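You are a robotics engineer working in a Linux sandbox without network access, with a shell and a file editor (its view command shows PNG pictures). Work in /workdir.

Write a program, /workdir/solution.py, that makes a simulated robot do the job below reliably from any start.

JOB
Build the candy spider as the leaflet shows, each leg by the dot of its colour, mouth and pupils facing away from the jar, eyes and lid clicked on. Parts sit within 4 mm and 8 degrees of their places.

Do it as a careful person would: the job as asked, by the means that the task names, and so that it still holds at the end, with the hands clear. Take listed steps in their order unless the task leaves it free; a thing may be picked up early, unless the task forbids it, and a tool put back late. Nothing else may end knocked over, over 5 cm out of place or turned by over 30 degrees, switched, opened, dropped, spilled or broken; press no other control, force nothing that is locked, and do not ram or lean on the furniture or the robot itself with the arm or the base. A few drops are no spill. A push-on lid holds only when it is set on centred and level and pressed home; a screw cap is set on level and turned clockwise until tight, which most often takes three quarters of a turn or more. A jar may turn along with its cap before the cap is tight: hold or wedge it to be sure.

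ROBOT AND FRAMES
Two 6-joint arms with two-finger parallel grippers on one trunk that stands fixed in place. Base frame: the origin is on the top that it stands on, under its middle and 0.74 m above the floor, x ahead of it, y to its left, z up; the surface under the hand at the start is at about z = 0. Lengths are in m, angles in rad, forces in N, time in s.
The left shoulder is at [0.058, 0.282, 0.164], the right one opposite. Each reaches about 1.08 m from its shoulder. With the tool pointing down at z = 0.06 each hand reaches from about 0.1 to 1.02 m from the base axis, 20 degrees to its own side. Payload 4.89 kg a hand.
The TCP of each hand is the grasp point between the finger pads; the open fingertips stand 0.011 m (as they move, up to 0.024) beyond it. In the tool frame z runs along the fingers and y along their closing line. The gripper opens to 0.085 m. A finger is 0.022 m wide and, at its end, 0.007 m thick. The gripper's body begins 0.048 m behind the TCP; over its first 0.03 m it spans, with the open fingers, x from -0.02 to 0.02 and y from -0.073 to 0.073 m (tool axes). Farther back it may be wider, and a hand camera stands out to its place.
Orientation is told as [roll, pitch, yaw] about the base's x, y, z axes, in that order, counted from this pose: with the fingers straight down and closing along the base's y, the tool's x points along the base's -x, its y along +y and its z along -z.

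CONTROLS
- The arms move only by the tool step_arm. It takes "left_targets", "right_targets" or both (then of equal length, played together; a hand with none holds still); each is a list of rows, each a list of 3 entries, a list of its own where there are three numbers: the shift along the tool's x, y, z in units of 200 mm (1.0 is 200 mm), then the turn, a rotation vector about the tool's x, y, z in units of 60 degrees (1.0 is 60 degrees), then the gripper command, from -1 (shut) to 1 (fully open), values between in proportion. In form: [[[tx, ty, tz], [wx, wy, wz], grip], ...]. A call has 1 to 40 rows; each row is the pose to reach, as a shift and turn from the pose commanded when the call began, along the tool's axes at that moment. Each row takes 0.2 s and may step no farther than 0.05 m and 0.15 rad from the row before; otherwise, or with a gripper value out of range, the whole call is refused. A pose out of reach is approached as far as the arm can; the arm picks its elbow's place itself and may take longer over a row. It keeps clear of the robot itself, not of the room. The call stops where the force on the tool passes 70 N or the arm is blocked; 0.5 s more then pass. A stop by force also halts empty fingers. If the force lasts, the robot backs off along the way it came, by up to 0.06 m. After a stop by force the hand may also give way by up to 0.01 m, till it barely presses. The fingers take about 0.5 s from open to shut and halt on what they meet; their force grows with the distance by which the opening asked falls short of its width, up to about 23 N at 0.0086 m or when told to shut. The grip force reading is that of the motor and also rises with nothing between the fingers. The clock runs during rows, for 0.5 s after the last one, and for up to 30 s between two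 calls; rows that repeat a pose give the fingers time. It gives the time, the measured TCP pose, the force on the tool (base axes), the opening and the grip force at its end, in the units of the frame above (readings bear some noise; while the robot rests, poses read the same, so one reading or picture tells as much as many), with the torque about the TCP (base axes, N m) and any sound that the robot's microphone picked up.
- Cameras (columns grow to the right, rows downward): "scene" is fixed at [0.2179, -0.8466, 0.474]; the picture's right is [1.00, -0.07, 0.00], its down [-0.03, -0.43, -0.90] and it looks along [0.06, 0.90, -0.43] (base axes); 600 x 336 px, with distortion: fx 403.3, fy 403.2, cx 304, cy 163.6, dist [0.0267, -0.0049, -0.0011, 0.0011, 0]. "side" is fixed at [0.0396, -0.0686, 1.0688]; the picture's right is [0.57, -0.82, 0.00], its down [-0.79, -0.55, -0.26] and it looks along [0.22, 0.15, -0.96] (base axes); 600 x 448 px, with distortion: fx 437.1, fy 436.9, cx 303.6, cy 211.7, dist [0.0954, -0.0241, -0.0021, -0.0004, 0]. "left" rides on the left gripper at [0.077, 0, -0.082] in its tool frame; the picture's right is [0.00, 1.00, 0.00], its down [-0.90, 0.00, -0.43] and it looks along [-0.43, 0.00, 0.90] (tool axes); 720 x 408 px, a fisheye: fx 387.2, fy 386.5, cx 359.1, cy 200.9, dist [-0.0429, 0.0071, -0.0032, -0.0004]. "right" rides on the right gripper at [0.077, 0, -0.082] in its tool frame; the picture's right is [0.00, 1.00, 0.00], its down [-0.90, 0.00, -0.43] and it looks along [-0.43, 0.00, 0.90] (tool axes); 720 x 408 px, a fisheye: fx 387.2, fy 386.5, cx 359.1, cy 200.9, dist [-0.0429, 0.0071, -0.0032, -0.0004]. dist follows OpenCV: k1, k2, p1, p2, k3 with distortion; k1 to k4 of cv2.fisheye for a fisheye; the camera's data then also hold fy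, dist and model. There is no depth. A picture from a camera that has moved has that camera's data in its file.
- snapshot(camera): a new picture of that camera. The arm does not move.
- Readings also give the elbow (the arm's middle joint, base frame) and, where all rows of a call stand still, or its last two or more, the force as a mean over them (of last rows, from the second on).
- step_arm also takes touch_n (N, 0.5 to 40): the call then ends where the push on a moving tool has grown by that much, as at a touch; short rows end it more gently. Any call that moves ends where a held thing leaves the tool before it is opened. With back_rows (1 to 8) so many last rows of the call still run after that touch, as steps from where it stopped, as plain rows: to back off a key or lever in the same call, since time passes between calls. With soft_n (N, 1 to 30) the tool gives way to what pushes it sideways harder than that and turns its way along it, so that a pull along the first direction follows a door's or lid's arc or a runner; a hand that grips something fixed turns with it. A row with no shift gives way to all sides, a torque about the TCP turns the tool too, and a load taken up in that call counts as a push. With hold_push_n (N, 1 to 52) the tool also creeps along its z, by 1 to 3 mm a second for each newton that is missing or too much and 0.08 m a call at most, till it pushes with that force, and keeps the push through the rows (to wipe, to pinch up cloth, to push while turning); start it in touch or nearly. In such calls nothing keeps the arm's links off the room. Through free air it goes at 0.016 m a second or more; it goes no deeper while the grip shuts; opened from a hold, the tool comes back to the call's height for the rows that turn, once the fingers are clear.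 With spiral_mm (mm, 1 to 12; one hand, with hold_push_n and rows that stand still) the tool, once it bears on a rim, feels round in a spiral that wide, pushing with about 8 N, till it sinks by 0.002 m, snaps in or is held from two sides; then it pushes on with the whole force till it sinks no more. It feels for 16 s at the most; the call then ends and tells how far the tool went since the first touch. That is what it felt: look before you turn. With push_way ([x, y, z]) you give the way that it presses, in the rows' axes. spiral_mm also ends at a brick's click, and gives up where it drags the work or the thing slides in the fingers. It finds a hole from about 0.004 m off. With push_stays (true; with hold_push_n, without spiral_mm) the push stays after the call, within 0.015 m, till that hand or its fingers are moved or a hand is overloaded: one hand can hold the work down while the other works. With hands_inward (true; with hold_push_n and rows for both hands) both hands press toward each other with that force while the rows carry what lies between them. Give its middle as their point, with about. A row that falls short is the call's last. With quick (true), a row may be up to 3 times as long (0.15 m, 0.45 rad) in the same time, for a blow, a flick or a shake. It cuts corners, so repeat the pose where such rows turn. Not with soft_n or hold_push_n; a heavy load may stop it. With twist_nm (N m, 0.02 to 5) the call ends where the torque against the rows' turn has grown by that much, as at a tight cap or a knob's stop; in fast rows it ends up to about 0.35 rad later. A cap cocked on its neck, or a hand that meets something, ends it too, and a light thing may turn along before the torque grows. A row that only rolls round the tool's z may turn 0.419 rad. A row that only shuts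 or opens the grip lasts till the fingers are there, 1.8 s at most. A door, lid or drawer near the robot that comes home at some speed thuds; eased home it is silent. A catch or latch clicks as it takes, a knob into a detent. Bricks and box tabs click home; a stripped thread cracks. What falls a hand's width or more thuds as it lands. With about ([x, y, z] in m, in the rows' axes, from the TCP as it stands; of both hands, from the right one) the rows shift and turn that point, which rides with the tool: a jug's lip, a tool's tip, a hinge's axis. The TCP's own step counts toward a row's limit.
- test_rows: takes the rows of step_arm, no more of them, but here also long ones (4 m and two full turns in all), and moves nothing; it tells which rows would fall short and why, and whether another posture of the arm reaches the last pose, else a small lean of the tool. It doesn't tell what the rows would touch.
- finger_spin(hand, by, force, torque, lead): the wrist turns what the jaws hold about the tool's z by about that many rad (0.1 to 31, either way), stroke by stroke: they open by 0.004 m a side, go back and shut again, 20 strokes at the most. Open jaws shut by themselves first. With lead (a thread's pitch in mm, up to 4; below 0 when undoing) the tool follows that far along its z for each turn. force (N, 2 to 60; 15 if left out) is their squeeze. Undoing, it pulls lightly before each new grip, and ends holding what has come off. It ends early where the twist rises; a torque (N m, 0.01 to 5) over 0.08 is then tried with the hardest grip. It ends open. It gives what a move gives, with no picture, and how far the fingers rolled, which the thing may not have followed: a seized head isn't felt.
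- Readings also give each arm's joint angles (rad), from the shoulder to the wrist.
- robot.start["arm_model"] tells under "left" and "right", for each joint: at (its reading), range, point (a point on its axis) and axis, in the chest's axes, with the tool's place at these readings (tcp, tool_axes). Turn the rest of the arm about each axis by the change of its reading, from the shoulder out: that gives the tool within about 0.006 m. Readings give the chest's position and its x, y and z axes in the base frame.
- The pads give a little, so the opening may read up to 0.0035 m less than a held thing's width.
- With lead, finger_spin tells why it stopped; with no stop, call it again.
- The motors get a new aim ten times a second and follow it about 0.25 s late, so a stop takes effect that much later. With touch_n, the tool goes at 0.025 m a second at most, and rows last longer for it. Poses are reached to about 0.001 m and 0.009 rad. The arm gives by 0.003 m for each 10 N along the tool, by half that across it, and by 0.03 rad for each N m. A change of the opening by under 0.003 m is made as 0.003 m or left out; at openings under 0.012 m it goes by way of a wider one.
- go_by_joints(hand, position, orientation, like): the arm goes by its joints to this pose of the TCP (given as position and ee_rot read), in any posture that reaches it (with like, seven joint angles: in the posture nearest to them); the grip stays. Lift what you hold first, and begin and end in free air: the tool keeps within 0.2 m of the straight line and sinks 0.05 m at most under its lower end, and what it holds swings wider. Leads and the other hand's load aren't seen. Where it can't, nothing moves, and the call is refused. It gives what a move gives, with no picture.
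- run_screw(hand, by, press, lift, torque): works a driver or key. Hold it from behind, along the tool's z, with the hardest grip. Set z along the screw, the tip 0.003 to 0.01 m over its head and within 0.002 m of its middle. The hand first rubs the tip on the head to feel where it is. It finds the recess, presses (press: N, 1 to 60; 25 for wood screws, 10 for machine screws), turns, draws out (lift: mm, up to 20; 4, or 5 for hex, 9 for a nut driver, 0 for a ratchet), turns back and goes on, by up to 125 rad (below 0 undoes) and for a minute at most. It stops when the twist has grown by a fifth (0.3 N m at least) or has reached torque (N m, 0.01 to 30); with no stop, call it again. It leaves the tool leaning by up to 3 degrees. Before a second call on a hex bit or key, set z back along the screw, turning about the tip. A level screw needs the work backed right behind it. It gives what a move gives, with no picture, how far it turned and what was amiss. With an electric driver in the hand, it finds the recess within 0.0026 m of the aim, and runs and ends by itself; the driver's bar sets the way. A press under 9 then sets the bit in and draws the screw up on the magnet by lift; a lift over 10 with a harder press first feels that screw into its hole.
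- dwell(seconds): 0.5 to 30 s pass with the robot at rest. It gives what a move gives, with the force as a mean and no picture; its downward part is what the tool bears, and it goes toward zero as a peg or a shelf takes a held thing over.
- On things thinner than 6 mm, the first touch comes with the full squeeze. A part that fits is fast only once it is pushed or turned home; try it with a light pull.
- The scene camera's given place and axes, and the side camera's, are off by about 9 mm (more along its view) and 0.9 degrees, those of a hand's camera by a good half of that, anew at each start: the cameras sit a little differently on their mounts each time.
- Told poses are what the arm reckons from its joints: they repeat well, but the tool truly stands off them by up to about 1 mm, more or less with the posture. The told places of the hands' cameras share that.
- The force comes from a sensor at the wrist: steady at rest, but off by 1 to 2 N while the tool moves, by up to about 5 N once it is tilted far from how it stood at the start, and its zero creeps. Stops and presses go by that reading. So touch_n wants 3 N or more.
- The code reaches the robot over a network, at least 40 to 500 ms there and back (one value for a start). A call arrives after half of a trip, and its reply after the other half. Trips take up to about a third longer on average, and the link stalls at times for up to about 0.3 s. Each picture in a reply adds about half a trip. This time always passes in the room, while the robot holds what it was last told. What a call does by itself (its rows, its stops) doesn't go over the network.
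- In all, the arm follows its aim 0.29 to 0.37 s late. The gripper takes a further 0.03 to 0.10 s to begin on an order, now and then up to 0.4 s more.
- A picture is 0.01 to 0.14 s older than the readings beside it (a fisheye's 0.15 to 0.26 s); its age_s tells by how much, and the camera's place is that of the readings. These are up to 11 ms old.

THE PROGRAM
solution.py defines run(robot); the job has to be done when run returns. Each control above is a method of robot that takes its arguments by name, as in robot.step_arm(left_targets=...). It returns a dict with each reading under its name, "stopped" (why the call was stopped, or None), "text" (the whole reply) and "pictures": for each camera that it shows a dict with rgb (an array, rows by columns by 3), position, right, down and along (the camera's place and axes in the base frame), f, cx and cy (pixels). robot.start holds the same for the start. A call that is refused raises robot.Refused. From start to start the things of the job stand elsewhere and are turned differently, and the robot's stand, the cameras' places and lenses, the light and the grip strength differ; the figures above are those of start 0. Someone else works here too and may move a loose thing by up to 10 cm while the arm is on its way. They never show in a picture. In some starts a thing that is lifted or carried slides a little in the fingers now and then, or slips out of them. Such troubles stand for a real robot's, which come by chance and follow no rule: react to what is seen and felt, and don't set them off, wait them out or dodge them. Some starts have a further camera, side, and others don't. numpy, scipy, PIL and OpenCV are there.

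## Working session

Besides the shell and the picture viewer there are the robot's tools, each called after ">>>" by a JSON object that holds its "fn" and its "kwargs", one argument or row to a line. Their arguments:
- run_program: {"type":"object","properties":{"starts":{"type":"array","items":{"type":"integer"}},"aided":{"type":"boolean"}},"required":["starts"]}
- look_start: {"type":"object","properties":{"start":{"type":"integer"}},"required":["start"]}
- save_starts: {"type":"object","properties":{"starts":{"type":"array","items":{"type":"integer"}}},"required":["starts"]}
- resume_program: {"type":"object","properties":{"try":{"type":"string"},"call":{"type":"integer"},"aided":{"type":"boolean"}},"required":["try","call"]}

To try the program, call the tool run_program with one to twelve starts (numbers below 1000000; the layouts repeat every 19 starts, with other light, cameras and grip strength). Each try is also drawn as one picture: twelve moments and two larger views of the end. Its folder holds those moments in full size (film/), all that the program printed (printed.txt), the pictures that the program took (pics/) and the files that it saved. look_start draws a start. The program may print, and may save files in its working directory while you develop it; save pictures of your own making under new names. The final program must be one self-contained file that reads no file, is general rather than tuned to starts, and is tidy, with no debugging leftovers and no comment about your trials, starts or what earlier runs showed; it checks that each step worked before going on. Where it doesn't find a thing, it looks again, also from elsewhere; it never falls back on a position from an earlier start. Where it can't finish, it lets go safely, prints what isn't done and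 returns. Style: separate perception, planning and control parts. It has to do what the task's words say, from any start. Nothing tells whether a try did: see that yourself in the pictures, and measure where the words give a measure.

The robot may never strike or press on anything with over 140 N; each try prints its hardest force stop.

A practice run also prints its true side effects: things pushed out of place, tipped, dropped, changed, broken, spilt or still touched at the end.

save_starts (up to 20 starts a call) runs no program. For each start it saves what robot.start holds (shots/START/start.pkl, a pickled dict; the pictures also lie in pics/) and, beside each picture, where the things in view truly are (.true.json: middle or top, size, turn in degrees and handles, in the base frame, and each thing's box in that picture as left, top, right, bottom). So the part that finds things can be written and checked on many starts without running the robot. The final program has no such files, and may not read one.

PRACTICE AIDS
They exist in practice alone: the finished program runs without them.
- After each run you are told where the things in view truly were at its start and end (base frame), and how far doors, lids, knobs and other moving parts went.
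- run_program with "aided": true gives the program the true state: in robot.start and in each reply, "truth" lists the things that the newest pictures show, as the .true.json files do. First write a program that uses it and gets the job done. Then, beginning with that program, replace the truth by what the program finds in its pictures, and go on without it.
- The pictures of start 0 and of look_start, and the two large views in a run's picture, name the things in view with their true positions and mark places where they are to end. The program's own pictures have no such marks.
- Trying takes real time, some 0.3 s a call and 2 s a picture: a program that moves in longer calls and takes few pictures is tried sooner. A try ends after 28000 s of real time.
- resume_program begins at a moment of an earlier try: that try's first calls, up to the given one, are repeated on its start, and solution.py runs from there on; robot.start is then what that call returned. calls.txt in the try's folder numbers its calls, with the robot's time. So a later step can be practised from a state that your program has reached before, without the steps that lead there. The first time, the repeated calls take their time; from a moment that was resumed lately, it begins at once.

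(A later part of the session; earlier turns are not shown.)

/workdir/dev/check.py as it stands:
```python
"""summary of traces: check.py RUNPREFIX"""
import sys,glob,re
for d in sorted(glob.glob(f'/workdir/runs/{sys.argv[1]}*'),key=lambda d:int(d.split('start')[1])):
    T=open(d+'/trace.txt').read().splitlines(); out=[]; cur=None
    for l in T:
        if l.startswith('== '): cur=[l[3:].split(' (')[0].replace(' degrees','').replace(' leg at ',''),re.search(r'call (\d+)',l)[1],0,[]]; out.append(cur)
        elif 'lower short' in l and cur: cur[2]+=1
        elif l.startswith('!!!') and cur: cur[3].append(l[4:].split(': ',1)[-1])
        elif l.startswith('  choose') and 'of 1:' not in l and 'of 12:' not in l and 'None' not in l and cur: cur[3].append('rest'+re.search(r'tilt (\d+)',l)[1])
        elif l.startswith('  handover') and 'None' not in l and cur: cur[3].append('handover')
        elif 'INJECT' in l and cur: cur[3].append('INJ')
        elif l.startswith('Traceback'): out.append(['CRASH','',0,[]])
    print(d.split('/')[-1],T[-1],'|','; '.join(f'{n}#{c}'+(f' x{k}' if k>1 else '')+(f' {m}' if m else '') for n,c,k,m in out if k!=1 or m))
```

>>> {"fn": "run_program", "kwargs": {
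  "starts": [119,120,121,122,123,124,125,126],
  "aided": true
}}

```text
start 119: the program ran to its end; ended at 1613 s after 604 calls; force stops 0; side effects: none; picture: runs/028_start119/film.png
truly, at the start (base frame, m): spider body middle [0.318, -0.06, 0.017], turned -90.0 degrees; long spider leg middle [0.214, 0.17, 0.051], turned 90.0 degrees; short spider leg middle [0.214, -0.28, 0.044], turned -90.0 degrees; short spider leg middle [0.274, -0.28, 0.044], turned -90.0 degrees; long spider leg middle [0.274, 0.17, 0.051], turned 90.0 degrees; long spider leg middle [0.334, 0.17, 0.051], turned 90.0 degrees; short spider leg middle [0.334, -0.28, 0.044], turned -90.0 degrees; short spider leg middle [0.394, -0.28, 0.044], turned -90.0 degrees; long spider leg middle [0.394, 0.17, 0.051], turned 90.0 degrees; spider head middle [0.202, 0.322, 0.04], turned -100.0 degrees; globe jar middle [0.445, -0.439, 0.044], turned -103.0 degrees; googly eye middle [0.305, 0.306, 0.017], turned -117.0 degrees; googly eye middle [0.387, 0.363, 0.017], turned 51.0 degrees; cobweb lid middle [0.286, -0.484, 0.014], turned -9.0 degrees; candy spider leaflet middle [0.594, -0.06, 0.133], turned -90.0 degrees; spider board middle [0.324, -0.06, 0.014], turned -90.0 degrees
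truly, at the end (base frame, m): spider body middle [0.319, -0.06, 0.017], turned -90.0 degrees; long spider leg middle [0.24, -0.112, 0.051], turned -141.0 degrees; short spider leg middle [0.283, 0.01, 0.044], turned 107.0 degrees; short spider leg middle [0.283, -0.13, 0.044], turned -107.0 degrees; long spider leg middle [0.239, -0.008, 0.051], turned 141.0 degrees; long spider leg middle [0.368, -0.008, 0.051], turned 39.0 degrees; short spider leg middle [0.326, -0.13, 0.044], turned -73.0 degrees; short spider leg middle [0.325, 0.01, 0.044], turned 73.0 degrees; long spider leg middle [0.369, -0.112, 0.051], turned -39.0 degrees; spider head middle [0.24, -0.06, 0.046], turned -90.0 degrees; globe jar middle [0.382, -0.059, 0.05], turned 40.0 degrees; googly eye middle [0.237, -0.047, 0.083], turned -91.0 degrees; googly eye middle [0.237, -0.073, 0.083], turned -91.0 degrees; cobweb lid middle [0.382, -0.06, 0.087], turned 68.0 degrees
jar: the jar left the fingers
orange leg at -73 degrees: the orange leg left the fingers
orange leg at 107 degrees: the orange leg left the fingers
left eye: the eye left the fingers

start 120: the program ran to its end; ended at 1034 s after 427 calls; force stops 0; side effects: none; picture: runs/028_start120/film.png
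truly, at the start (base frame, m): spider body middle [0.368, -0.01, 0.017], turned -90.0 degrees; long spider leg middle [0.264, 0.22, 0.051], turned 90.0 degrees; short spider leg middle [0.264, -0.23, 0.044], turned -90.0 degrees; short spider leg middle [0.324, -0.23, 0.044], turned -90.0 degrees; long spider leg middle [0.324, 0.22, 0.051], turned 90.0 degrees; long spider leg middle [0.384, 0.22, 0.051], turned 90.0 degrees; short spider leg middle [0.384, -0.23, 0.044], turned -90.0 degrees; short spider leg middle [0.444, -0.23, 0.044], turned -90.0 degrees; long spider leg middle [0.444, 0.22, 0.051], turned 90.0 degrees; spider head middle [0.203, 0.344, 0.034], turned -54.0 degrees; globe jar middle [0.518, -0.314, 0.044], turned 123.0 degrees; googly eye middle [0.384, 0.32, 0.017], turned -134.0 degrees; googly eye middle [0.498, 0.249, 0.017], turned -107.0 degrees; cobweb lid middle [0.329, -0.419, 0.014], turned -177.0 degrees; candy spider leaflet middle [0.644, -0.01, 0.133], turned -90.0 degrees; spider board middle [0.374, -0.01, 0.014], turned -90.0 degrees
truly, at the end (base frame, m): spider body middle [0.369, -0.01, 0.017], turned -90.0 degrees; long spider leg middle [0.29, 0.042, 0.051], turned 141.0 degrees; short spider leg middle [0.333, 0.06, 0.044], turned 107.0 degrees; short spider leg middle [0.333, -0.08, 0.044], turned -107.0 degrees; long spider leg middle [0.419, -0.062, 0.051], turned -39.0 degrees; long spider leg middle [0.419, 0.043, 0.051], turned 39.0 degrees; short spider leg middle [0.376, -0.08, 0.044], turned -73.0 degrees; short spider leg middle [0.375, 0.06, 0.044], turned 73.0 degrees; long spider leg middle [0.289, -0.062, 0.051], turned -141.0 degrees; spider head middle [0.29, -0.01, 0.046], turned -90.0 degrees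; globe jar middle [0.432, -0.01, 0.05], turned -99.0 degrees; googly eye middle [0.287, 0.003, 0.083], turned -90.0 degrees; googly eye middle [0.287, -0.023, 0.083], turned -89.0 degrees; cobweb lid middle [0.432, -0.01, 0.087], turned 137.0 degrees
head: the head left the fingers

start 121: the program ran to its end; ended at 1489 s after 556 calls; force stops 0; side effects: none; picture: runs/028_start121/film.png
truly, at the start (base frame, m): spider body middle [0.368, -0.01, 0.017], turned -90.0 degrees; long spider leg middle [0.264, 0.22, 0.051], turned 90.0 degrees; short spider leg middle [0.264, -0.23, 0.044], turned -90.0 degrees; short spider leg middle [0.324, -0.23, 0.044], turned -90.0 degrees; long spider leg middle [0.324, 0.22, 0.051], turned 90.0 degrees; long spider leg middle [0.384, 0.22, 0.051], turned 90.0 degrees; short spider leg middle [0.384, -0.23, 0.044], turned -90.0 degrees; short spider leg middle [0.444, -0.23, 0.044], turned -90.0 degrees; long spider leg middle [0.444, 0.22, 0.051], turned 90.0 degrees; spider head middle [0.223, 0.354, 0.04], turned 61.0 degrees; globe jar middle [0.504, -0.349, 0.044], turned 130.0 degrees; googly eye middle [0.396, 0.412, 0.017], turned -23.0 degrees; googly eye middle [0.491, 0.328, 0.017], turned 132.0 degrees; cobweb lid middle [0.306, -0.429, 0.014], turned 55.0 degrees; candy spider leaflet middle [0.644, -0.01, 0.133], turned -90.0 degrees; spider board middle [0.374, -0.01, 0.014], turned -90.0 degrees
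truly, at the end (base frame, m): spider body middle [0.369, -0.01, 0.017], turned -90.0 degrees; long spider leg middle [0.29, 0.042, 0.051], turned 141.0 degrees; short spider leg middle [0.333, 0.06, 0.044], turned 107.0 degrees; short spider leg middle [0.333, -0.08, 0.044], turned -107.0 degrees; long spider leg middle [0.419, -0.062, 0.051], turned -39.0 degrees; long spider leg middle [0.418, 0.043, 0.051], turned 39.0 degrees; short spider leg middle [0.374, -0.08, 0.044], turned -75.0 degrees; short spider leg middle [0.376, 0.059, 0.044], turned 72.0 degrees; long spider leg middle [0.29, -0.062, 0.051], turned -141.0 degrees; spider head middle [0.29, -0.01, 0.046], turned -91.0 degrees; globe jar middle [0.432, -0.01, 0.05], turned 25.0 degrees; googly eye middle [0.287, 0.003, 0.083], turned -90.0 degrees; googly eye middle [0.287, -0.023, 0.083], turned -90.0 degrees; cobweb lid middle [0.432, -0.01, 0.086], turned 75.0 degrees
orange leg at -73 degrees: the orange leg left the fingers
orange leg at 73 degrees: the orange leg left the fingers
purple leg at 39 degrees: the purple leg left the fingers

start 122: the program ran to its end; ended at 1359 s after 548 calls; force stops 0; side effects: none; picture: runs/028_start122/film.png
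truly, at the start (base frame, m): spider body middle [0.368, -0.01, 0.017], turned -90.0 degrees; long spider leg middle [0.264, 0.22, 0.051], turned 90.0 degrees; short spider leg middle [0.264, -0.23, 0.044], turned -90.0 degrees; short spider leg middle [0.324, -0.23, 0.044], turned -90.0 degrees; long spider leg middle [0.324, 0.22, 0.051], turned 90.0 degrees; long spider leg middle [0.384, 0.22, 0.051], turned 90.0 degrees; short spider leg middle [0.384, -0.23, 0.044], turned -90.0 degrees; short spider leg middle [0.444, -0.23, 0.044], turned -90.0 degrees; long spider leg middle [0.444, 0.22, 0.051], turned 90.0 degrees; spider head middle [0.225, 0.395, 0.04], turned -137.0 degrees; globe jar middle [0.483, -0.412, 0.044], turned 6.0 degrees; googly eye middle [0.412, 0.416, 0.017], turned -179.0 degrees; googly eye middle [0.493, 0.477, 0.011], turned -156.0 degrees; cobweb lid middle [0.284, -0.345, 0.014], turned -90.0 degrees; candy spider leaflet middle [0.646, -0.05, 0.133], turned -90.0 degrees; spider board middle [0.374, -0.01, 0.014], turned -90.0 degrees
truly, at the end (base frame, m): spider body middle [0.369, -0.01, 0.017], turned -90.0 degrees; long spider leg middle [0.29, 0.042, 0.051], turned 141.0 degrees; short spider leg middle [0.333, 0.06, 0.044], turned 107.0 degrees; short spider leg middle [0.333, -0.08, 0.044], turned -107.0 degrees; long spider leg middle [0.418, -0.062, 0.051], turned -39.0 degrees; long spider leg middle [0.418, 0.042, 0.051], turned 39.0 degrees; short spider leg middle [0.375, -0.08, 0.044], turned -73.0 degrees; short spider leg middle [0.376, 0.06, 0.044], turned 73.0 degrees; long spider leg middle [0.29, -0.062, 0.051], turned -141.0 degrees; spider head middle [0.29, -0.01, 0.046], turned -90.0 degrees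; globe jar middle [0.431, -0.01, 0.05], turned 97.0 degrees; googly eye middle [0.287, -0.023, 0.083], turned -90.0 degrees; googly eye middle [0.287, 0.003, 0.083], turned -91.0 degrees; cobweb lid middle [0.431, -0.01, 0.087], turned -134.0 degrees
jar: the jar left the fingers
head: the head left the fingers

start 123: the program ran to its end; ended at 1626 s after 578 calls; force stops 0; side effects: none; picture: runs/028_start123/film.png
truly, at the start (base frame, m): spider body middle [0.368, -0.01, 0.017], turned -90.0 degrees; long spider leg middle [0.264, 0.22, 0.051], turned 90.0 degrees; short spider leg middle [0.264, -0.23, 0.044], turned -90.0 degrees; short spider leg middle [0.324, -0.23, 0.044], turned -90.0 degrees; long spider leg middle [0.324, 0.22, 0.051], turned 90.0 degrees; long spider leg middle [0.384, 0.22, 0.051], turned 90.0 degrees; short spider leg middle [0.384, -0.23, 0.044], turned -90.0 degrees; short spider leg middle [0.444, -0.23, 0.044], turned -90.0 degrees; long spider leg middle [0.444, 0.22, 0.051], turned 90.0 degrees; spider head middle [0.245, 0.356, 0.04], turned -101.0 degrees; globe jar middle [0.467, -0.364, 0.044], turned -111.0 degrees; googly eye middle [0.417, 0.313, 0.017], turned 100.0 degrees; googly eye middle [0.502, 0.251, 0.017], turned 161.0 degrees; cobweb lid middle [0.291, -0.344, 0.014], turned 178.0 degrees; candy spider leaflet middle [0.644, -0.01, 0.133], turned -90.0 degrees; spider board middle [0.374, -0.01, 0.014], turned -90.0 degrees
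truly, at the end (base frame, m): spider body middle [0.369, -0.01, 0.017], turned -90.0 degrees; long spider leg middle [0.29, -0.062, 0.051], turned -141.0 degrees; short spider leg middle [0.332, 0.06, 0.044], turned 107.0 degrees; short spider leg middle [0.333, -0.08, 0.044], turned -107.0 degrees; long spider leg middle [0.29, 0.042, 0.051], turned 141.0 degrees; long spider leg middle [0.418, 0.042, 0.051], turned 39.0 degrees; short spider leg middle [0.376, -0.08, 0.044], turned -73.0 degrees; short spider leg middle [0.376, 0.059, 0.044], turned 71.0 degrees; long spider leg middle [0.419, -0.062, 0.051], turned -38.0 degrees; spider head middle [0.29, -0.01, 0.046], turned -90.0 degrees; globe jar middle [0.432, -0.01, 0.05], turned 133.0 degrees; googly eye middle [0.287, -0.023, 0.083], turned -91.0 degrees; googly eye middle [0.287, 0.003, 0.083], turned -91.0 degrees; cobweb lid middle [0.432, -0.01, 0.086], turned 42.0 degrees
lid: the lid left the fingers
orange leg at 73 degrees: the orange leg left the fingers
purple leg at 39 degrees: the purple leg left the fingers

start 124: the program ran to its end; ended at 1169 s after 470 calls; force stops 0; side effects: none; picture: runs/028_start124/film.png
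truly, at the start (base frame, m): spider body middle [0.318, -0.06, 0.017], turned -90.0 degrees; long spider leg middle [0.214, 0.17, 0.051], turned 90.0 degrees; short spider leg middle [0.214, -0.28, 0.044], turned -90.0 degrees; short spider leg middle [0.274, -0.28, 0.044], turned -90.0 degrees; long spider leg middle [0.274, 0.17, 0.051], turned 90.0 degrees; long spider leg middle [0.334, 0.17, 0.051], turned 90.0 degrees; short spider leg middle [0.334, -0.28, 0.044], turned -90.0 degrees; short spider leg middle [0.394, -0.28, 0.044], turned -90.0 degrees; long spider leg middle [0.394, 0.17, 0.051], turned 90.0 degrees; spider head middle [0.229, 0.268, 0.04], turned -38.0 degrees; globe jar middle [0.378, -0.377, 0.044], turned -109.0 degrees; googly eye middle [0.301, 0.304, 0.017], turned 111.0 degrees; googly eye middle [0.438, 0.333, 0.017], turned -18.0 degrees; cobweb lid middle [0.25, -0.419, 0.014], turned -112.0 degrees; candy spider leaflet middle [0.594, -0.06, 0.133], turned -90.0 degrees; spider board middle [0.324, -0.06, 0.014], turned -90.0 degrees
truly, at the end (base frame, m): spider body middle [0.319, -0.06, 0.017], turned -90.0 degrees; long spider leg middle [0.239, -0.008, 0.051], turned 141.0 degrees; short spider leg middle [0.282, 0.01, 0.044], turned 107.0 degrees; short spider leg middle [0.283, -0.13, 0.044], turned -107.0 degrees; long spider leg middle [0.369, -0.112, 0.051], turned -39.0 degrees; long spider leg middle [0.369, -0.008, 0.051], turned 39.0 degrees; short spider leg middle [0.326, -0.13, 0.044], turned -73.0 degrees; short spider leg middle [0.325, 0.01, 0.044], turned 73.0 degrees; long spider leg middle [0.24, -0.112, 0.051], turned -141.0 degrees; spider head middle [0.24, -0.06, 0.046], turned -90.0 degrees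; globe jar middle [0.382, -0.06, 0.05], turned -11.0 degrees; googly eye middle [0.237, -0.073, 0.083], turned -91.0 degrees; googly eye middle [0.237, -0.047, 0.083], turned -90.0 degrees; cobweb lid middle [0.382, -0.06, 0.086], turned -45.0 degrees
orange leg at -73 degrees: the orange leg left the fingers
right eye: the eye left the fingers

start 125: the program ran to its end; ended at 1527 s after 613 calls; force stops 0; side effects: spider jar on the floor; picture: runs/028_start125/film.png
truly, at the start (base frame, m): spider body middle [0.318, -0.06, 0.017], turned -90.0 degrees; long spider leg middle [0.214, 0.17, 0.051], turned 90.0 degrees; short spider leg middle [0.214, -0.28, 0.044], turned -90.0 degrees; short spider leg middle [0.274, -0.28, 0.044], turned -90.0 degrees; long spider leg middle [0.274, 0.17, 0.051], turned 90.0 degrees; long spider leg middle [0.334, 0.17, 0.051], turned 90.0 degrees; short spider leg middle [0.334, -0.28, 0.044], turned -90.0 degrees; short spider leg middle [0.394, -0.28, 0.044], turned -90.0 degrees; long spider leg middle [0.394, 0.17, 0.051], turned 90.0 degrees; spider head middle [0.183, 0.32, 0.04], turned 165.0 degrees; globe jar middle [0.308, -0.557, 0.03], turned 33.0 degrees; googly eye middle [0.325, 0.325, 0.017], turned -170.0 degrees; googly eye middle [0.408, 0.328, 0.017], turned 143.0 degrees; cobweb lid middle [0.265, -0.382, 0.014], turned -17.0 degrees; candy spider leaflet middle [0.597, -0.089, 0.133], turned -90.0 degrees; spider board middle [0.324, -0.06, 0.014], turned -90.0 degrees
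truly, at the end (base frame, m): spider body middle [0.319, -0.06, 0.017], turned -90.0 degrees; long spider leg middle [0.239, -0.008, 0.051], turned 141.0 degrees; short spider leg middle [0.283, 0.01, 0.044], turned 107.0 degrees; short spider leg middle [0.283, -0.13, 0.044], turned -107.0 degrees; long spider leg middle [0.369, -0.112, 0.051], turned -39.0 degrees; long spider leg middle [0.368, -0.008, 0.051], turned 39.0 degrees; short spider leg middle [0.325, -0.13, 0.044], turned -73.0 degrees; short spider leg middle [0.325, 0.01, 0.044], turned 73.0 degrees; long spider leg middle [0.24, -0.112, 0.051], turned -141.0 degrees; spider head middle [0.24, -0.06, 0.046], turned -90.0 degrees; googly eye middle [0.237, -0.073, 0.083], turned -89.0 degrees; googly eye middle [0.237, -0.047, 0.083], turned -89.0 degrees; cobweb lid middle [0.265, -0.382, 0.014], turned -17.0 degrees
jar: the jar left the fingers
jar: no jar is to be found
orange leg at -73 degrees: the orange leg left the fingers
orange leg at 107 degrees: the orange leg left the fingers
Not done: jar, lid.

start 126: the program ran to its end; ended at 1578 s after 651 calls; force stops 0; side effects: none; picture: runs/028_start126/film.png
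truly, at the start (base frame, m): spider body middle [0.319, -0.11, 0.017], turned -90.0 degrees; long spider leg middle [0.214, 0.12, 0.051], turned 90.0 degrees; short spider leg middle [0.214, -0.33, 0.044], turned -90.0 degrees; short spider leg middle [0.274, -0.33, 0.044], turned -90.0 degrees; long spider leg middle [0.274, 0.12, 0.051], turned 90.0 degrees; long spider leg middle [0.334, 0.12, 0.051], turned 90.0 degrees; short spider leg middle [0.334, -0.33, 0.044], turned -90.0 degrees; short spider leg middle [0.394, -0.33, 0.044], turned -90.0 degrees; long spider leg middle [0.394, 0.12, 0.051], turned 90.0 degrees; spider head middle [0.097, 0.155, 0.034], turned -65.0 degrees; globe jar middle [0.431, -0.509, 0.044], turned 172.0 degrees; googly eye middle [0.332, 0.206, 0.017], turned 30.0 degrees; googly eye middle [0.37, 0.26, 0.017], turned -179.0 degrees; cobweb lid middle [0.275, -0.481, 0.014], turned 32.0 degrees; candy spider leaflet middle [0.594, -0.11, 0.133], turned -90.0 degrees; spider board middle [0.324, -0.11, 0.014], turned -90.0 degrees
truly, at the end (base frame, m): spider body middle [0.319, -0.11, 0.017], turned -90.0 degrees; long spider leg middle [0.24, -0.058, 0.051], turned 141.0 degrees; short spider leg middle [0.283, -0.04, 0.044], turned 107.0 degrees; short spider leg middle [0.283, -0.18, 0.044], turned -107.0 degrees; long spider leg middle [0.289, 0.065, 0.047], turned 65.0 degrees; long spider leg middle [0.369, -0.057, 0.051], turned 39.0 degrees; short spider leg middle [0.326, -0.18, 0.044], turned -73.0 degrees; short spider leg middle [0.325, -0.04, 0.044], turned 73.0 degrees; long spider leg middle [0.369, -0.162, 0.051], turned -39.0 degrees; spider head middle [0.24, -0.11, 0.046], turned -91.0 degrees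; globe jar middle [0.382, -0.11, 0.05], turned -160.0 degrees; googly eye middle [0.237, -0.123, 0.083], turned -91.0 degrees; googly eye middle [0.237, -0.097, 0.083], turned -90.0 degrees; cobweb lid middle [0.383, -0.11, 0.087], turned 138.0 degrees
jar: the jar left the fingers
orange leg at -107 degrees: the orange leg left the fingers
purple leg at -39 degrees: the purple leg left the fingers
purple leg at -141 degrees: no purple leg is to be found
right eye: the left hand fell short of its aim
Not done: purple leg at -141 degrees.
```

```bash
cd /workdir && ./py dev/check.py 028; sed -n '/^== jar/,/^== orange/p' runs/028_start125/trace.txt | head -70
```

```text
028_start119 END 604 1135s | jar#51 ['the jar left the fingers']; orange-73#127 ['INJ', 'the orange leg left the fingers']; orange-73#145 ['handover']; orange107#223 ['INJ', 'the orange leg left the fingers']; orange107#250 ['handover']; head#370 ['rest0']; left eye#423 ['INJ', 'the eye left the fingers']; left eye#483 ['rest90']; left eye#494 ['rest0']
028_start120 END 427 743s | head#283 ['rest0', 'INJ', 'the head left the fingers']
028_start121 END 556 1077s | orange-73#114 ['INJ', 'the orange leg left the fingers']; orange-73#139 ['handover']; orange73#197 ['INJ', 'the orange leg left the fingers']; orange73#222 ['rest90']; orange73#233 ['handover']; purple39#299 ['INJ', 'the purple leg left the fingers']; purple39#324 ['handover']; head#422 ['rest0']
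028_start122 END 548 971s | jar#53 ['INJ', 'the jar left the fingers']; jar#86 ['rest0']; head#331 ['rest0', 'INJ', 'the head left the fingers']; head#383 ['rest104']; head#393 ['rest0']; right eye#484 ['rest0']
028_start123 END 578 1117s | lid#81 ['INJ', 'the lid left the fingers']; lid#114 ['rest180']; lid#124 ['rest90']; lid#143 ['rest0']; orange73#234 ['INJ', 'the orange leg left the fingers']; orange73#259 ['handover']; purple39#318 ['INJ', 'the purple leg left the fingers']; purple39#344 ['handover']; head#443 ['rest0']
028_start124 END 470 862s | orange-73#119 ['INJ', 'the orange leg left the fingers']; orange-73#144 ['handover']; right eye#408 ['INJ', 'the eye left the fingers']
028_start125 END 613 1087s | jar#51 ['INJ', 'the jar left the fingers']; jar#148 ['no jar is to be found']; orange-73#220 ['INJ', 'the orange leg left the fingers']; orange-73#245 ['handover']; orange-107#280 x3; orange107#341 ['INJ', 'the orange leg left the fingers']; orange107#369 ['handover']; right eye#568 ['jar, lid.']
028_start126 END 651 1126s | jar#51 ['INJ', 'the jar left the fingers']; orange-107#151 ['INJ', 'the orange leg left the fingers']; orange-107#177 ['rest66']; orange-107#195 ['handover']; purple-39#297 ['INJ', 'the purple leg left the fingers']; purple-141#428 ['no purple leg is to be found']; right eye#580 ['the left hand fell short of its aim']; right eye#606 ['purple leg at -141 degrees.']
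== jar (call 51, 139s)
    #52 l n25 t134 [0.3596 0.4707 0.3297] F [-0.5 -0.9  0.3] w 0.0852   
    #53 r n11 t137 [ 0.3339 -0.5362  0.0954] F [-0.2 -0.7 -0.2] w 0.0852   
    #55 r n22 t143 [ 0.3635 -0.5467  0.0766] F [-2.3 -0.6  0.5] w 0.0852   
    #57 r n16 t148 [ 0.311  -0.6003  0.0905] F [-1.5  0.2  0.7] w 0.0852   
  locate jar [54, 56, 58] at [ 0.3073 -0.5577  0.0298] tilt 72 s0.52 m0.81 ERR [-0.7 -0.7 -0.2] tilt 72.5/73 3.9s
  choose jar of 12: right cl [0.62 0.79 0.  ] po [ 0.39 -0.31 -0.87] at [-0.003  0.002  0.05 ] open 0.082 goal [ 0.382 -0.06   0.012] tilt 0 0.3s
    #59 r n22 t155 [ 0.3135 -0.5976  0.0706] F [-2.   0.7  0.8] w 0.0852   
    #60 r n2 t156 [ 0.3135 -0.5977  0.0705] F [-2.1  0.8  0.7] w 0.0819   
  confirm jar [61] d [-0.   0.2 -0.4] s0.61 ERR [-0.6 -0.4 -0.6] tilt 72.4/73
    #62 r n11 t159 [ 0.3095 -0.5683  0.037 ] F [-2.3  0.2  1.2] w 0.0819 {'touch_n': 5}  
    #63 r n2 t161 [ 0.3095 -0.5686  0.0373] F [-1.9  0.7  1.5] w 0.0568   
    #64 r n5 t163 [ 0.3094 -0.5683  0.0648] F [-2.3  0.7 -0.5] w 0.0568   
    #65 r n6 t166 [ 0.3199 -0.5052  0.0997] F [-2.3  0.3 -0.4] w 0.0568   
  INJECT drop jar at [ 0.32  -0.505  0.1  ]
    #66 r n2 t167 [ 0.32   -0.5053  0.0997] F [-2.3  0.2  0.9] w 0.0772   ['heard: thud']
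    #67 r n2 t169 [ 0.32   -0.5053  0.0996] F [-2.2  0.4  0.8] w 0.0   
!!! jar: the jar left the fingers
    #68 r n5 t171 [ 0.3195 -0.5054  0.13  ] F [-2.1  0.6  0.4] w 0.0 {'touch_n': 15}  
    #69 r n4 t173 [ 0.3394 -0.5348  0.102 ] F [-1.6  0.7  1.6] w 0.0   
    #70 r n2 t175 [ 0.3394 -0.5347  0.102 ] F [-1.7  0.7  1.7] w 0.0848   
    #72 r n27 t182 [ 0.2993 -0.5506  0.0892] F [-1.4  0.   0.5] w 0.0848   
    #74 r n40 t192 [ 0.466  -0.3589  0.2817] F [0.  0.  0.1] w 0.0848   
    #75 r n13 t196 [ 0.3278 -0.4439  0.0944] F [ 2.3 -2.8 -0.9] w 0.0848   
  locate jar [71, 73, 76] at [ 0.3072 -0.4999  0.044 ] tilt 0 s0.11 m-0.18 ERR [ 487.2 -396.9  755. ] tilt 0.1/90 1.1s
    #77 r n16 t201 [ 0.3602 -0.4695  0.3299] F [-0.7  0.2  0.1] w 0.0848   
    #78 l n9 t204 [0.4558 0.4134 0.319 ] F [-1.5 -0.5  0.2] w 0.0852   
    #80 l n13 t207 [0.4371 0.1338 0.3197] F [-1.2 -0.2  0.1] w 0.0852   
    #82 l n12 t211 [0.1766 0.0934 0.3206] F [-1.  -0.3 -0.2] w 0.0852   
    #84 l n15 t215 [0.2654 0.4133 0.3197] F [-1.6 -0.8  0.2] w 0.0852   
    #86 l n7 t218 [0.36   0.4702 0.3297] F [-0.5 -1.1  0.8] w 0.0852   
    #87 r n8 t220 [ 0.453  -0.4237  0.3194] F [-1.5 -0.7  0.6] w 0.0848   
    #89 r n13 t224 [ 0.4332 -0.144   0.3196] F [-1.5 -0.9  0.5] w 0.0848   
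    #91 r n12 t227 [ 0.174  -0.1037  0.3199] F [-0.5 -0.3  0.9] w 0.0848   
    #93 r n15 t231 [ 0.263  -0.4237  0.3199] F [-1.4  0.1  0.7] w 0.0848   
    #95 r n7 t234 [ 0.3598 -0.4702  0.3297] F [-0.7 -0.1  0.4] w 0.0848   
    #96 l n14 t238 [0.5186 0.5512 0.2791] F [-0.3  0.3  1.8] w 0.0852   
    #98 l n11 t241 [0.4989 0.3112 0.28  ] F [-0.2  0.5  1.5] w 0.0852   
    #100 l n8 t244 [0.3388 0.3109 0.28  ] F [0.  0.8 1.5] w 0.0852   
    #102 l n13 t248 [0.3187 0.0303 0.2798] F [-0.2  0.6  1.4] w 0.0852   
    #104 l n11 t251 [0.1792 0.2315 0.2796] F [0.1 0.4 1.3] w 0.0852   
    #106 l n40 t261 [0.3191 0.5719 0.2803] F [-0.4  0.4  1.4] w 0.0852   
    #107 l n3 t262 [0.3191 0.5718 0.2802] F [-0.4  0.3  1.1] w 0.0852   
    #109 l n12 t266 [0.3597 0.47   0.33  ] F [-0.7 -0.2  0.5] w 0.0852   
    #110 r n14 t269 [ 0.5082 -0.5521  0.2805] F [-2.2  0.7  0.9] w 0.0848   
    #112 r n11 t272 [ 0.4881 -0.3129  0.2803] F [-2.2  0.1  1.4] w 0.0848   
    #114 r n8 t275 [ 0.3287 -0.3123  0.2797] F [-1.4  0.6  0.5] w 0.0848   
    #116 r n13 t279 [ 0.3091 -0.032   0.2802] F [-1.7 -0.1  0.7] w 0.0848   
    #118 r n11 t282 [ 0.1687 -0.2316  0.2806] F [-1.6  0.9  0.4] w 0.0848   
    #120 r n40 t291 [ 0.312  -0.5491  0.2757] F [-1.9  1.3  0.7] w 0.0848   
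    #121 r n4 t293 [ 0.3082 -0.5723  0.2797] F [-1.6  1.1  0.7] w 0.0848   
    #123 r n14 t298 [ 0.3602 -0.47    0.33  ] F [-1.1 -0.5  0. ] w 0.0848   
    #124 l n13 t302 [0.3872 0.5242 0.2405] F [-1.6 -1.5 -0.2] w 0.0852   
    #126 l n11 t305 [0.507  0.3243 0.2399] F [-1.5 -1.1 -0.2] w 0.0852   
    #128 l n14 t309 [0.4276 0.0235 0.2394] F [-1.5 -0.8 -0.1] w 0.0852   
    #130 l n11 t312 [ 0.1869 -0.0158  0.2395] F [-1.4 -1.1 -0.8] w 0.0852   
    #132 l n12 t316 [0.2266 0.2444 0.2394] F [-1.3 -1.5 -0.6] w 0.0852   
    #134 l n13 t319 [0.2468 0.5242 0.24  ] F [-1.5 -1.8 -0.2] w 0.0852   
    #136 l n16 t324 [0.3598 0.4697 0.3303] F [-0.6 -0.7  0.6] w 0.0852   
    #137 r n13 t327 [ 0.3955 -0.5306  0.2402] F [ 0.7 -0.9  0.9] w 0.0848   
    #139 r n11 t330 [ 0.5157 -0.3304  0.2398] F [-0.3 -1.7 -0.6] w 0.0848   
    #141 r n14 t334 [ 0.4359 -0.0305  0.2398] F [ 0.3 -2.  -0.5] w 0.0848   
    #143 r n11 t338 [0.1963 0.0097 0.2396] F [ 0.8 -1.3 -0.1] w 0.0848   
    #145 r n12 t341 [ 0.2348 -0.2503  0.2401] F [ 0.1 -0.6 -0.2] w 0.0848   
    #147 r n13 t345 [ 0.2554 -0.5303  0.2401] F [ 0.3 -1.4 -0.3] w 0.0848   
== jar (call 148, 305s)
    #149 r n16 t350 [ 0.3599 -0.4703  0.3301] F [-0.5  0.1  0.2] w 0.0848   
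    #150 l n8 t353 [0.456  0.4134 0.3196] F [-1.5 -0.1  0.6] w 0.0852   
    #152 l n13 t357 [0.4358 0.1332 0.3199] F [-1.2  0.2  0.4] w 0.0852   
    #154 l n12 t360 [0.1766 0.0938 0.3202] F [-1.3 -0.4  0.5] w 0.0852   
```

```bash
cd /workdir && sed -n '/^== purple leg at 39/,/^== head/p' runs/028_start126/trace.txt | cut -c1-200 | grep -v "register\|misfit\|refit" | head -150
```

```text
== purple leg at 39 degrees (call 274, 519s)
  choose purple leg of 1: left cl [0. 1. 0.] po [ 0.  0. -1.] at [0.036 0.    0.071] open 0.036 goal [ 0.333 -0.086  0.028] tilt 0 0.0s
    #275 r n20 t683 [ 0.3597 -0.47    0.3303] F [0.5 0.9 0.9] w 0.0203   
    #276 l n31 t690 [0.3379 0.0999 0.1485] F [-0.6  0.1  0.7] w 0.0851   
    #277 l n7 t692 [0.3341 0.111  0.1414] F [-0.1  0.   0.8] w 0.0851   
    #278 l n2 t694 [0.3341 0.111  0.1414] F [-0.2 -0.4  0.4] w 0.036   
  confirm purple leg [279] d [0.2 0.2 0.2] s0.75 ERR [ 0.2 -0.6 -0. ] yaw -0.1 tilt 0.1/0
    #280 l n11 t697 [0.3341 0.1109 0.0971] F [-0.9 -0.1  0.1] w 0.036 {'touch_n': 5}  
    #281 l n2 t698 [0.3342 0.1109 0.0973] F [-1.   0.   0.7] w 0.012   
    #282 l n5 t700 [0.3341 0.1109 0.1232] F [ 0.4  0.2 -0.7] w 0.012   
    #283 l n17 t705 [ 0.3611 -0.0628  0.1203] F [-0.6  0.7  0.8] w 0.012   
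    #284 r n31 t712 [ 0.4657 -0.0339  0.2302] F [0.3 1.  1.1] w 0.0203   
    #285 r n4 t714 [ 0.466 -0.034  0.182] F [-0.5  1.   1.3] w 0.0203   
    #286 r n2 t715 [ 0.466 -0.034  0.182] F [-0.5  1.2  1.1] w 0.0848   
    #290 l n2 t717 [ 0.3621 -0.0627  0.117 ] F [0.2 0.2 0.2] w 0.012   
    #291 l n11 t720 [ 0.3624 -0.0634  0.098 ] F [0.  0.5 0.1] w 0.012 {'touch_n': 6.0}  
  lower short -0.1 2.1s
    #294 l n2 t722 [ 0.3625 -0.0634  0.098 ] F [-0.6  0.9  0.5] w 0.0203   
    #295 l n5 t724 [ 0.362  -0.0629  0.1426] F [-0.4  0.4 -0.6] w 0.0203   
== purple leg at -39 degrees (call 297, 549s)
  choose purple leg of 1: left cl [0. 1. 0.] po [ 0.  0. -1.] at [0.036 0.    0.071] open 0.036 goal [ 0.334 -0.134  0.028] tilt 0 0.0s
    #298 r n34 t732 [ 0.3607 -0.4697  0.3297] F [ 0.5  1.1 -0.2] w 0.0848   
    #299 l n9 t735 [0.2737 0.1107 0.1415] F [ 0.  -0.2 -0.1] w 0.0203   
    #300 l n2 t737 [0.2737 0.1106 0.1415] F [-0.4  0.3  0.1] w 0.0365   
  confirm purple leg [301] d [-0.3  0.4  0.1] s0.76 ERR [-0.1 -0.5 -0.2] yaw 0.0 tilt 0.1/0
    #302 l n11 t740 [0.2738 0.1117 0.0964] F [0.3 0.2 0.4] w 0.0365 {'touch_n': 5}  
    #303 l n2 t741 [0.2738 0.1117 0.0964] F [0.3 0.6 0.4] w 0.012   
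    #304 l n5 t743 [0.2737 0.1117 0.1224] F [-0.4  0.6  0. ] w 0.012   
    #305 l n13 t747 [0.2893 0.0641 0.2299] F [-0.2  0.3 -0.1] w 0.012   
  INJECT drop purple leg at [0.289 0.064 0.23 ]
    #306 l n2 t748 [0.2893 0.0641 0.2298] F [-0.4  0.6  0.4] w 0.0323   ['heard: thud']
    #307 l n2 t750 [0.2893 0.0641 0.2298] F [-0.3  0.7  0.3] w 0.0   
!!! purple leg at -39 degrees: the purple leg left the fingers
    #308 l n7 t752 [0.287  0.0684 0.1246] F [0.2 0.2 0.8] w 0.0   
    #309 l n2 t754 [0.287  0.0684 0.1246] F [-0.1  0.5  0.7] w 0.0851   
    #311 l n30 t761 [0.298  0.1517 0.1009] F [1.4 0.5 1.2] w 0.0851   
    #312 l n5 t763 [0.2982 0.1558 0.0872] F [1.6 0.7 0.9] w 0.0851   
    #314 l n22 t769 [0.2922 0.1316 0.1049] F [1.2 0.9 0.7] w 0.0851   
    #315 l n11 t772 [0.2901 0.1204 0.1134] F [0.6 1.2 0.1] w 0.0851   
  locate purple leg [310, 313, 316] at [0.3063 0.0621 0.004 ] tilt 135 s0.05 m-0.05 ERR [ 18.3  -2.9 -43. ] yaw -56.9 tilt 135.5/4 1.6s
  locate purple leg [310, 313, 316] at [ 0.3105  0.059  -0.0106] tilt 71 s0.09 m0.05 ERR [ 22.5  -6.  -57.6] yaw -98.8 tilt 71.1/4 1.1s
  locate purple leg [310, 313, 316] at [0.238  0.016  0.0052] tilt 129 s0.16 m0.09 ERR [-50.  -49.  -41.8] yaw -82.0 tilt 129.0/4 1.2s
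    #317 l n17 t780 [0.4556 0.42   0.3198] F [0.3 0.1 0.5] w 0.0851   
    #319 l n13 t784 [0.435  0.1401 0.3199] F [-0.1  0.5 -0.1] w 0.0851   
    #321 l n12 t787 [0.1757 0.0999 0.3199] F [0.3 0.1 0.4] w 0.0851   
    #323 l n15 t791 [0.2652 0.4199 0.3201] F [ 1.  -0.1 -0.1] w 0.0851   
    #325 l n7 t793 [0.3594 0.4708 0.33  ] F [-0.5  0.7  0.2] w 0.0851   
    #326 r n8 t796 [ 0.4558 -0.4217  0.3195] F [-0.6  1.   1. ] w 0.0848   
    #328 r n13 t799 [ 0.4355 -0.1419  0.3201] F [0.  1.2 1. ] w 0.0848   
    #330 r n12 t803 [ 0.1759 -0.1015  0.3196] F [0.4 0.5 1.6] w 0.0848   
    #332 r n15 t807 [ 0.2655 -0.422   0.3201] F [-1.   1.3  1.3] w 0.0848   
  locate purple leg [320, 322, 329] at [0.2838 0.0573 0.0262] tilt 85 s0.12 m0.01 ERR [ -4.2  -7.7 -20.8] yaw 162.9 tilt 84.5/4 1.1s
  locate purple leg [322, 320, 331] at [0.2886 0.0653 0.0346] tilt 49 s0.09 m-0.03 ERR [  0.6   0.3 -12.4] yaw -21.3 tilt 48.8/4 1.0s
    #334 r n7 t812 [ 0.3603 -0.4702  0.3305] F [-0.3  0.9  0.6] w 0.0848   
    #335 l n14 t816 [0.5133 0.5532 0.2804] F [0.3 0.7 0.6] w 0.0851   
    #337 l n11 t819 [0.4928 0.3131 0.28  ] F [0.6 1.1 0.2] w 0.0851   
    #339 l n8 t821 [0.3334 0.313  0.2795] F [0.8 0.1 0.9] w 0.0851   
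    #341 l n13 t825 [0.313  0.0328 0.2803] F [0.8 0.4 0.7] w 0.0851   
    #343 l n11 t828 [0.1731 0.2328 0.2805] F [0.7 0.1 0.6] w 0.0851   
    #345 l n40 t837 [0.3161 0.55   0.2756] F [1.2 0.1 0. ] w 0.0851   
    #346 l n4 t839 [0.3122 0.5729 0.2794] F [1.3 0.3 1.4] w 0.0851   
    #348 l n14 t843 [0.3603 0.4703 0.3298] F [ 0.6  0.  -0.1] w 0.0851   
    #349 r n14 t846 [ 0.5112 -0.5538  0.2801] F [0.1 0.4 1.3] w 0.0848   
    #351 r n11 t850 [ 0.4916 -0.3141  0.2799] F [-0.2  1.4  1.8] w 0.0848   
    #353 r n8 t852 [ 0.3314 -0.3132  0.2795] F [0.2 0.6 0.9] w 0.0848   
    #355 r n13 t856 [ 0.3114 -0.0339  0.2805] F [0.4 1.3 0.6] w 0.0848   
    #357 r n11 t859 [ 0.1714 -0.2333  0.2802] F [0.7 0.4 1.3] w 0.0848   
    #359 r n40 t868 [ 0.315  -0.5507  0.2756] F [0.  1.5 1. ] w 0.0848   
    #360 r n4 t870 [ 0.3114 -0.5738  0.2802] F [-0.1  1.1  0.8] w 0.0848   
  locate purple leg [342, 356, 344] at [0.2915 0.0301 0.0125] tilt 58 s0.18 m0.04 ERR [  3.5 -34.9 -34.5] yaw -126.1 tilt 58.1/4 2.4s
  locate purple leg [342, 356, 344] at [ 0.3019  0.0755 -0.0053] tilt 69 s0.28 m0.19 ERR [ 13.9  10.5 -52.3] yaw 132.2 tilt 68.9/4 2.0s
  locate purple leg [342, 356, 344] at [0.2962 0.0544 0.0507] tilt 18 s0.17 m0.16 ERR [  8.2 -10.6   3.7] yaw 154.4 tilt 17.5/4 1.2s
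    #362 r n14 t878 [ 0.3597 -0.4702  0.3299] F [ 0.1  1.3 -0.3] w 0.0848   
    #363 l n13 t881 [0.3923 0.5268 0.2404] F [-0.7 -0.4 -0.2] w 0.0851   
    #365 l n11 t884 [0.513  0.3266 0.24  ] F [-0.6  0.3  0.1] w 0.0851   
    #367 l n14 t888 [0.4328 0.0272 0.2402] F [-0.5 -0.4  0.2] w 0.0851   
    #369 l n11 t892 [ 0.1931 -0.013   0.2399] F [ 0.   0.2 -0.1] w 0.0851   
    #371 l n12 t895 [0.2329 0.2463 0.2398] F [-0.4 -0.8 -0.5] w 0.0851   
    #373 l n13 t898 [0.2524 0.5264 0.2401] F [ 0.1 -0.6 -0.3] w 0.0851   
    #375 l n16 t903 [0.3596 0.4703 0.3303] F [-1.1 -0.1  0.7] w 0.0851   
    #376 r n13 t906 [ 0.3944 -0.5272  0.2398] F [-0.1  1.7  1.4] w 0.0848   
    #378 r n11 t909 [ 0.5143 -0.3273  0.24  ] F [0.1 1.  0.2] w 0.0848   
    #380 r n14 t913 [ 0.4343 -0.028   0.2402] F [0.  1.  1.6] w 0.0848   
    #382 r n11 t916 [0.1945 0.0124 0.2398] F [0.8 0.8 0.1] w 0.0848   
    #384 r n12 t920 [ 0.2338 -0.2474  0.2398] F [-0.1  1.4  0.3] w 0.0848   
    #386 r n13 t924 [ 0.2542 -0.5275  0.2402] F [0.1 0.6 0.3] w 0.0848   
  locate purple leg [370, 368, 383] at [0.2716 0.0558 0.0273] tilt 96 s0.21 m0.08 ERR [-16.4  -9.2 -19.7] yaw -56.0 tilt 95.7/4 1.3s
  locate purple leg [368, 370, 383] at [0.2945 0.0767 0.0178] tilt 128 s0.15 m0.10 ERR [  6.5  11.7 -29.2] yaw 127.3 tilt 127.6/4 1.1s
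  locate purple leg [370, 368, 383] at [0.2663 0.0484 0.0331] tilt 43 s0.16 m0.13 ERR [-21.7 -16.6 -13.9] yaw -101.9 tilt 42.9/4 1.2s
  locate purple leg [368, 370, 383] at [0.273  0.0556 0.0214] tilt 85 s0.20 m0.05 ERR [-15.   -9.4 -25.6] yaw -54.9 tilt 85.3/4 1.6s
  locate purple leg [370, 383, 368] at [0.2597 0.0469 0.0539] tilt 50 s0.22 m0.17 ERR [-28.3 -18.1   6.9] yaw -117.8 tilt 50.2/4 1.2s
== purple leg at -39 degrees (call 387, 675s)
  choose purple leg of 1: left cl [0. 1. 0.] po [ 0.  0. -1.] at [0.036 0.    0.071] open 0.036 goal [ 0.334 -0.134  0.028] tilt 0 0.1s
    #388 r n16 t935 [ 0.36   -0.4702  0.3303] F [0.1 1.7 0.6] w 0.0848   
    #389 l n24 t940 [0.3941 0.1115 0.1413] F [0.  0.1 0.6] w 0.0851   
    #390 l n2 t942 [0.3941 0.1116 0.1413] F [-0.3  0.9  0.5] w 0.0365   
  confirm purple leg [391] d [0.2 0.2 0.1] s0.74 ERR [ 0.1 -0.3 -0.2] yaw -0.1 tilt 0.1/0
    #392 l n11 t945 [0.3943 0.1114 0.0968] F [ 0.1 -0.1  0.9] w 0.0365 {'touch_n': 5}  
    #393 l n2 t947 [0.3941 0.1114 0.0972] F [0.  0.1 0.4] w 0.012   
    #394 l n5 t949 [0.3941 0.1112 0.1229] F [ 0.4  0.4 -0.3] w 0.012   
    #395 l n38 t958 [ 0.3623 -0.1565  0.1209] F [-0.2  0.1  0.3] w 0.012   
    #396 r n14 t961 [ 0.4063 -0.2516  0.1041] F [0.  1.6 1.8] w 0.0848   
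    #400 l n2 t964 [ 0.3624 -0.1565  0.1169] F [0.  0.2 0.7] w 0.012   
    #401 l n11 t966 [ 0.3627 -0.1567  0.0983] F [-0.5  0.3 -0.1] w 0.012 {'touch_n': 6.0}  
  lower short 0.2 2.8s
    #404 l n2 t969 [ 0.3627 -0.1567  0.0983] F [-0.6 -0.1 -0.2] w 0.0203   
    #405 l n5 t970 [ 0.3625 -0.1568  0.1428] F [-0.3  0.3 -0.2] w 0.0203   
== purple leg at 141 degrees (call 407, 708s)
  choose purple leg of 1: left cl [0. 1. 0.] po [ 0.  0. -1.] at [0.036 0.    0.071] open 0.036 goal [ 0.275 -0.086  0.028] tilt 0 0.0s
    #408 r n14 t975 [ 0.3606 -0.4704  0.3302] F [0.9 1.2 1.1] w 0.0848   
    #409 l n19 t980 [0.2142 0.1103 0.1419] F [-0.1 -0.4 -0.3] w 0.0203   
    #410 l n2 t981 [0.2142 0.1103 0.1419] F [-0.4 -0.3 -0.3] w 0.0365   
  confirm purple leg [411] d [0.1 0.5 0.1] s0.75 ERR [ 0.1 -0.5 -0.2] yaw 0.1 tilt 0.0/0
    #412 l n11 t984 [0.2137 0.1112 0.0967] F [-0.4  0.5  1.1] w 0.0365 {'touch_n': 5}  
    #413 l n2 t986 [0.2137 0.1112 0.0968] F [-0.3  0.2  1.2] w 0.012   
    #414 l n5 t988 [0.2138 0.1112 0.1224] F [-0.6 -0.3 -0.9] w 0.012   
    #415 l n27 t994 [0.2305 0.0239 0.1896] F [-0.9  0.2 -0.3] w 0.012   
    #416 l n27 t1000 [ 0.2469 -0.0632  0.1209] F [0.  0.1 0.5] w 0.012   
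    #417 r n22 t1006 [ 0.1597 -0.1075  0.1883] F [0.8 0.4 1.4] w 0.0848   
    #421 l n2 t1008 [ 0.2468 -0.0632  0.1168] F [-0.6 -0.3 -0.2] w 0.012   
    #422 l n11 t1011 [ 0.2467 -0.063   0.0984] F [-0.1  0.7  0.1] w 0.012 {'touch_n': 6.0}  
  lower short 0.2 2.8s
    #425 l n2 t1014 [ 0.2467 -0.063   0.0984] F [-0.5  0.6  0.6] w 0.0203   
    #426 l n5 t1015 [ 0.2465 -0.0631  0.1434] F [-0.3 -0.1 -0.1] w 0.0203   
== purple leg at -141 degrees (call 428, 742s)
    #429 r n22 t1021 [ 0.3608 -0.4696  0.3295] F [-0.3  1.2 -0.2] w 0.0848   
    #430 l n37 t1030 [0.3912 0.2715 0.2649] F [-0.1 -1.1 -0.3] w 0.0203   
    #431 l n14 t1033 [0.4558 0.4203 0.3195] F [ 0.  -0.1 -0.5] w 0.0203   
    #432 l n2 t1035 [0.4557 0.4203 0.3195] F [ 0.1  0.4 -0.6] w 0.0851   
    #434 l n13 t1038 [0.4363 0.1392 0.3199] F [-0.3  0.3 -0.1] w 0.0851   
    #436 l n12 t1042 [0.1756 0.1001 0.32  ] F [ 0.3  0.2 -0.5] w 0.0851   
    #438 l n15 t1046 [0.2658 0.4202 0.3202] F [ 0.2 -0.1 -0.4] w 0.0851   
    #440 l n7 t1048 [0.3595 0.4702 0.3301] F [-1.   0.2 -0.1] w 0.0851   
    #441 r n8 t1051 [ 0.4557 -0.4215  0.3194] F [-0.9  0.9  0.2] w 0.0848   
    #443 r n13 t1054 [ 0.4354 -0.1415  0.3198] F [-1.1  0.6  1.3] w 0.0848   
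    #445 r n12 t1058 [ 0.1758 -0.1021  0.3198] F [-0.2  0.8  1.1] w 0.0848   
    #447 r n15 t1062 [ 0.2654 -0.4219  0.3202] F [-0.5  1.5  0.7] w 0.0848   
  locate purple leg [435, 437, 444] at [0.2855 0.0544 0.0274] tilt 108 s0.12 m0.02 ERR [ -3.5 -10.6 -19.6] yaw 163.2 tilt 108.2/4 1.2s
  locate purple leg [437, 435, 446] at [0.2936 0.0707 0.0265] tilt 34 s0.10 m0.00 ERR [  4.6   5.7 -20.5] yaw 95.8 tilt 33.9/4 1.3s
    #449 r n7 t1067 [ 0.3609 -0.4699  0.3304] F [-0.7  1.   0.7] w 0.0848   
    #450 l n14 t1071 [0.5131 0.5531 0.2796] F [ 0.  -0.1  0.4] w 0.0851   
    #452 l n11 t1074 [0.4931 0.3134 0.2801] F [1.  1.1 0.5] w 0.0851   
    #454 l n8 t1077 [0.3332 0.3127 0.2796] F [1.3 0.5 0.7] w 0.0851   
    #456 l n13 t1080 [0.3127 0.0332 0.2799] F [0.3 0.4 0.8] w 0.0851   
    #458 l n11 t1084 [0.1735 0.2332 0.2802] F [ 0.4 -0.3  0.5] w 0.0851   
    #460 l n40 t1093 [0.3159 0.5496 0.2758] F [ 0.6 -0.3  0.6] w 0.0851   
    #461 l n4 t1095 [0.313  0.5732 0.28  ] F [1.  0.5 0.7] w 0.0851   
    #463 l n14 t1099 [0.3598 0.4699 0.3297] F [-0.6  0.4 -0.3] w 0.0851   
    #464 r n14 t1102 [ 0.5119 -0.5534  0.28  ] F [0.2 0.8 0.8] w 0.0848   
    #466 r n11 t1106 [ 0.4911 -0.3139  0.2799] F [-0.3  0.9  1. ] w 0.0848   
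```

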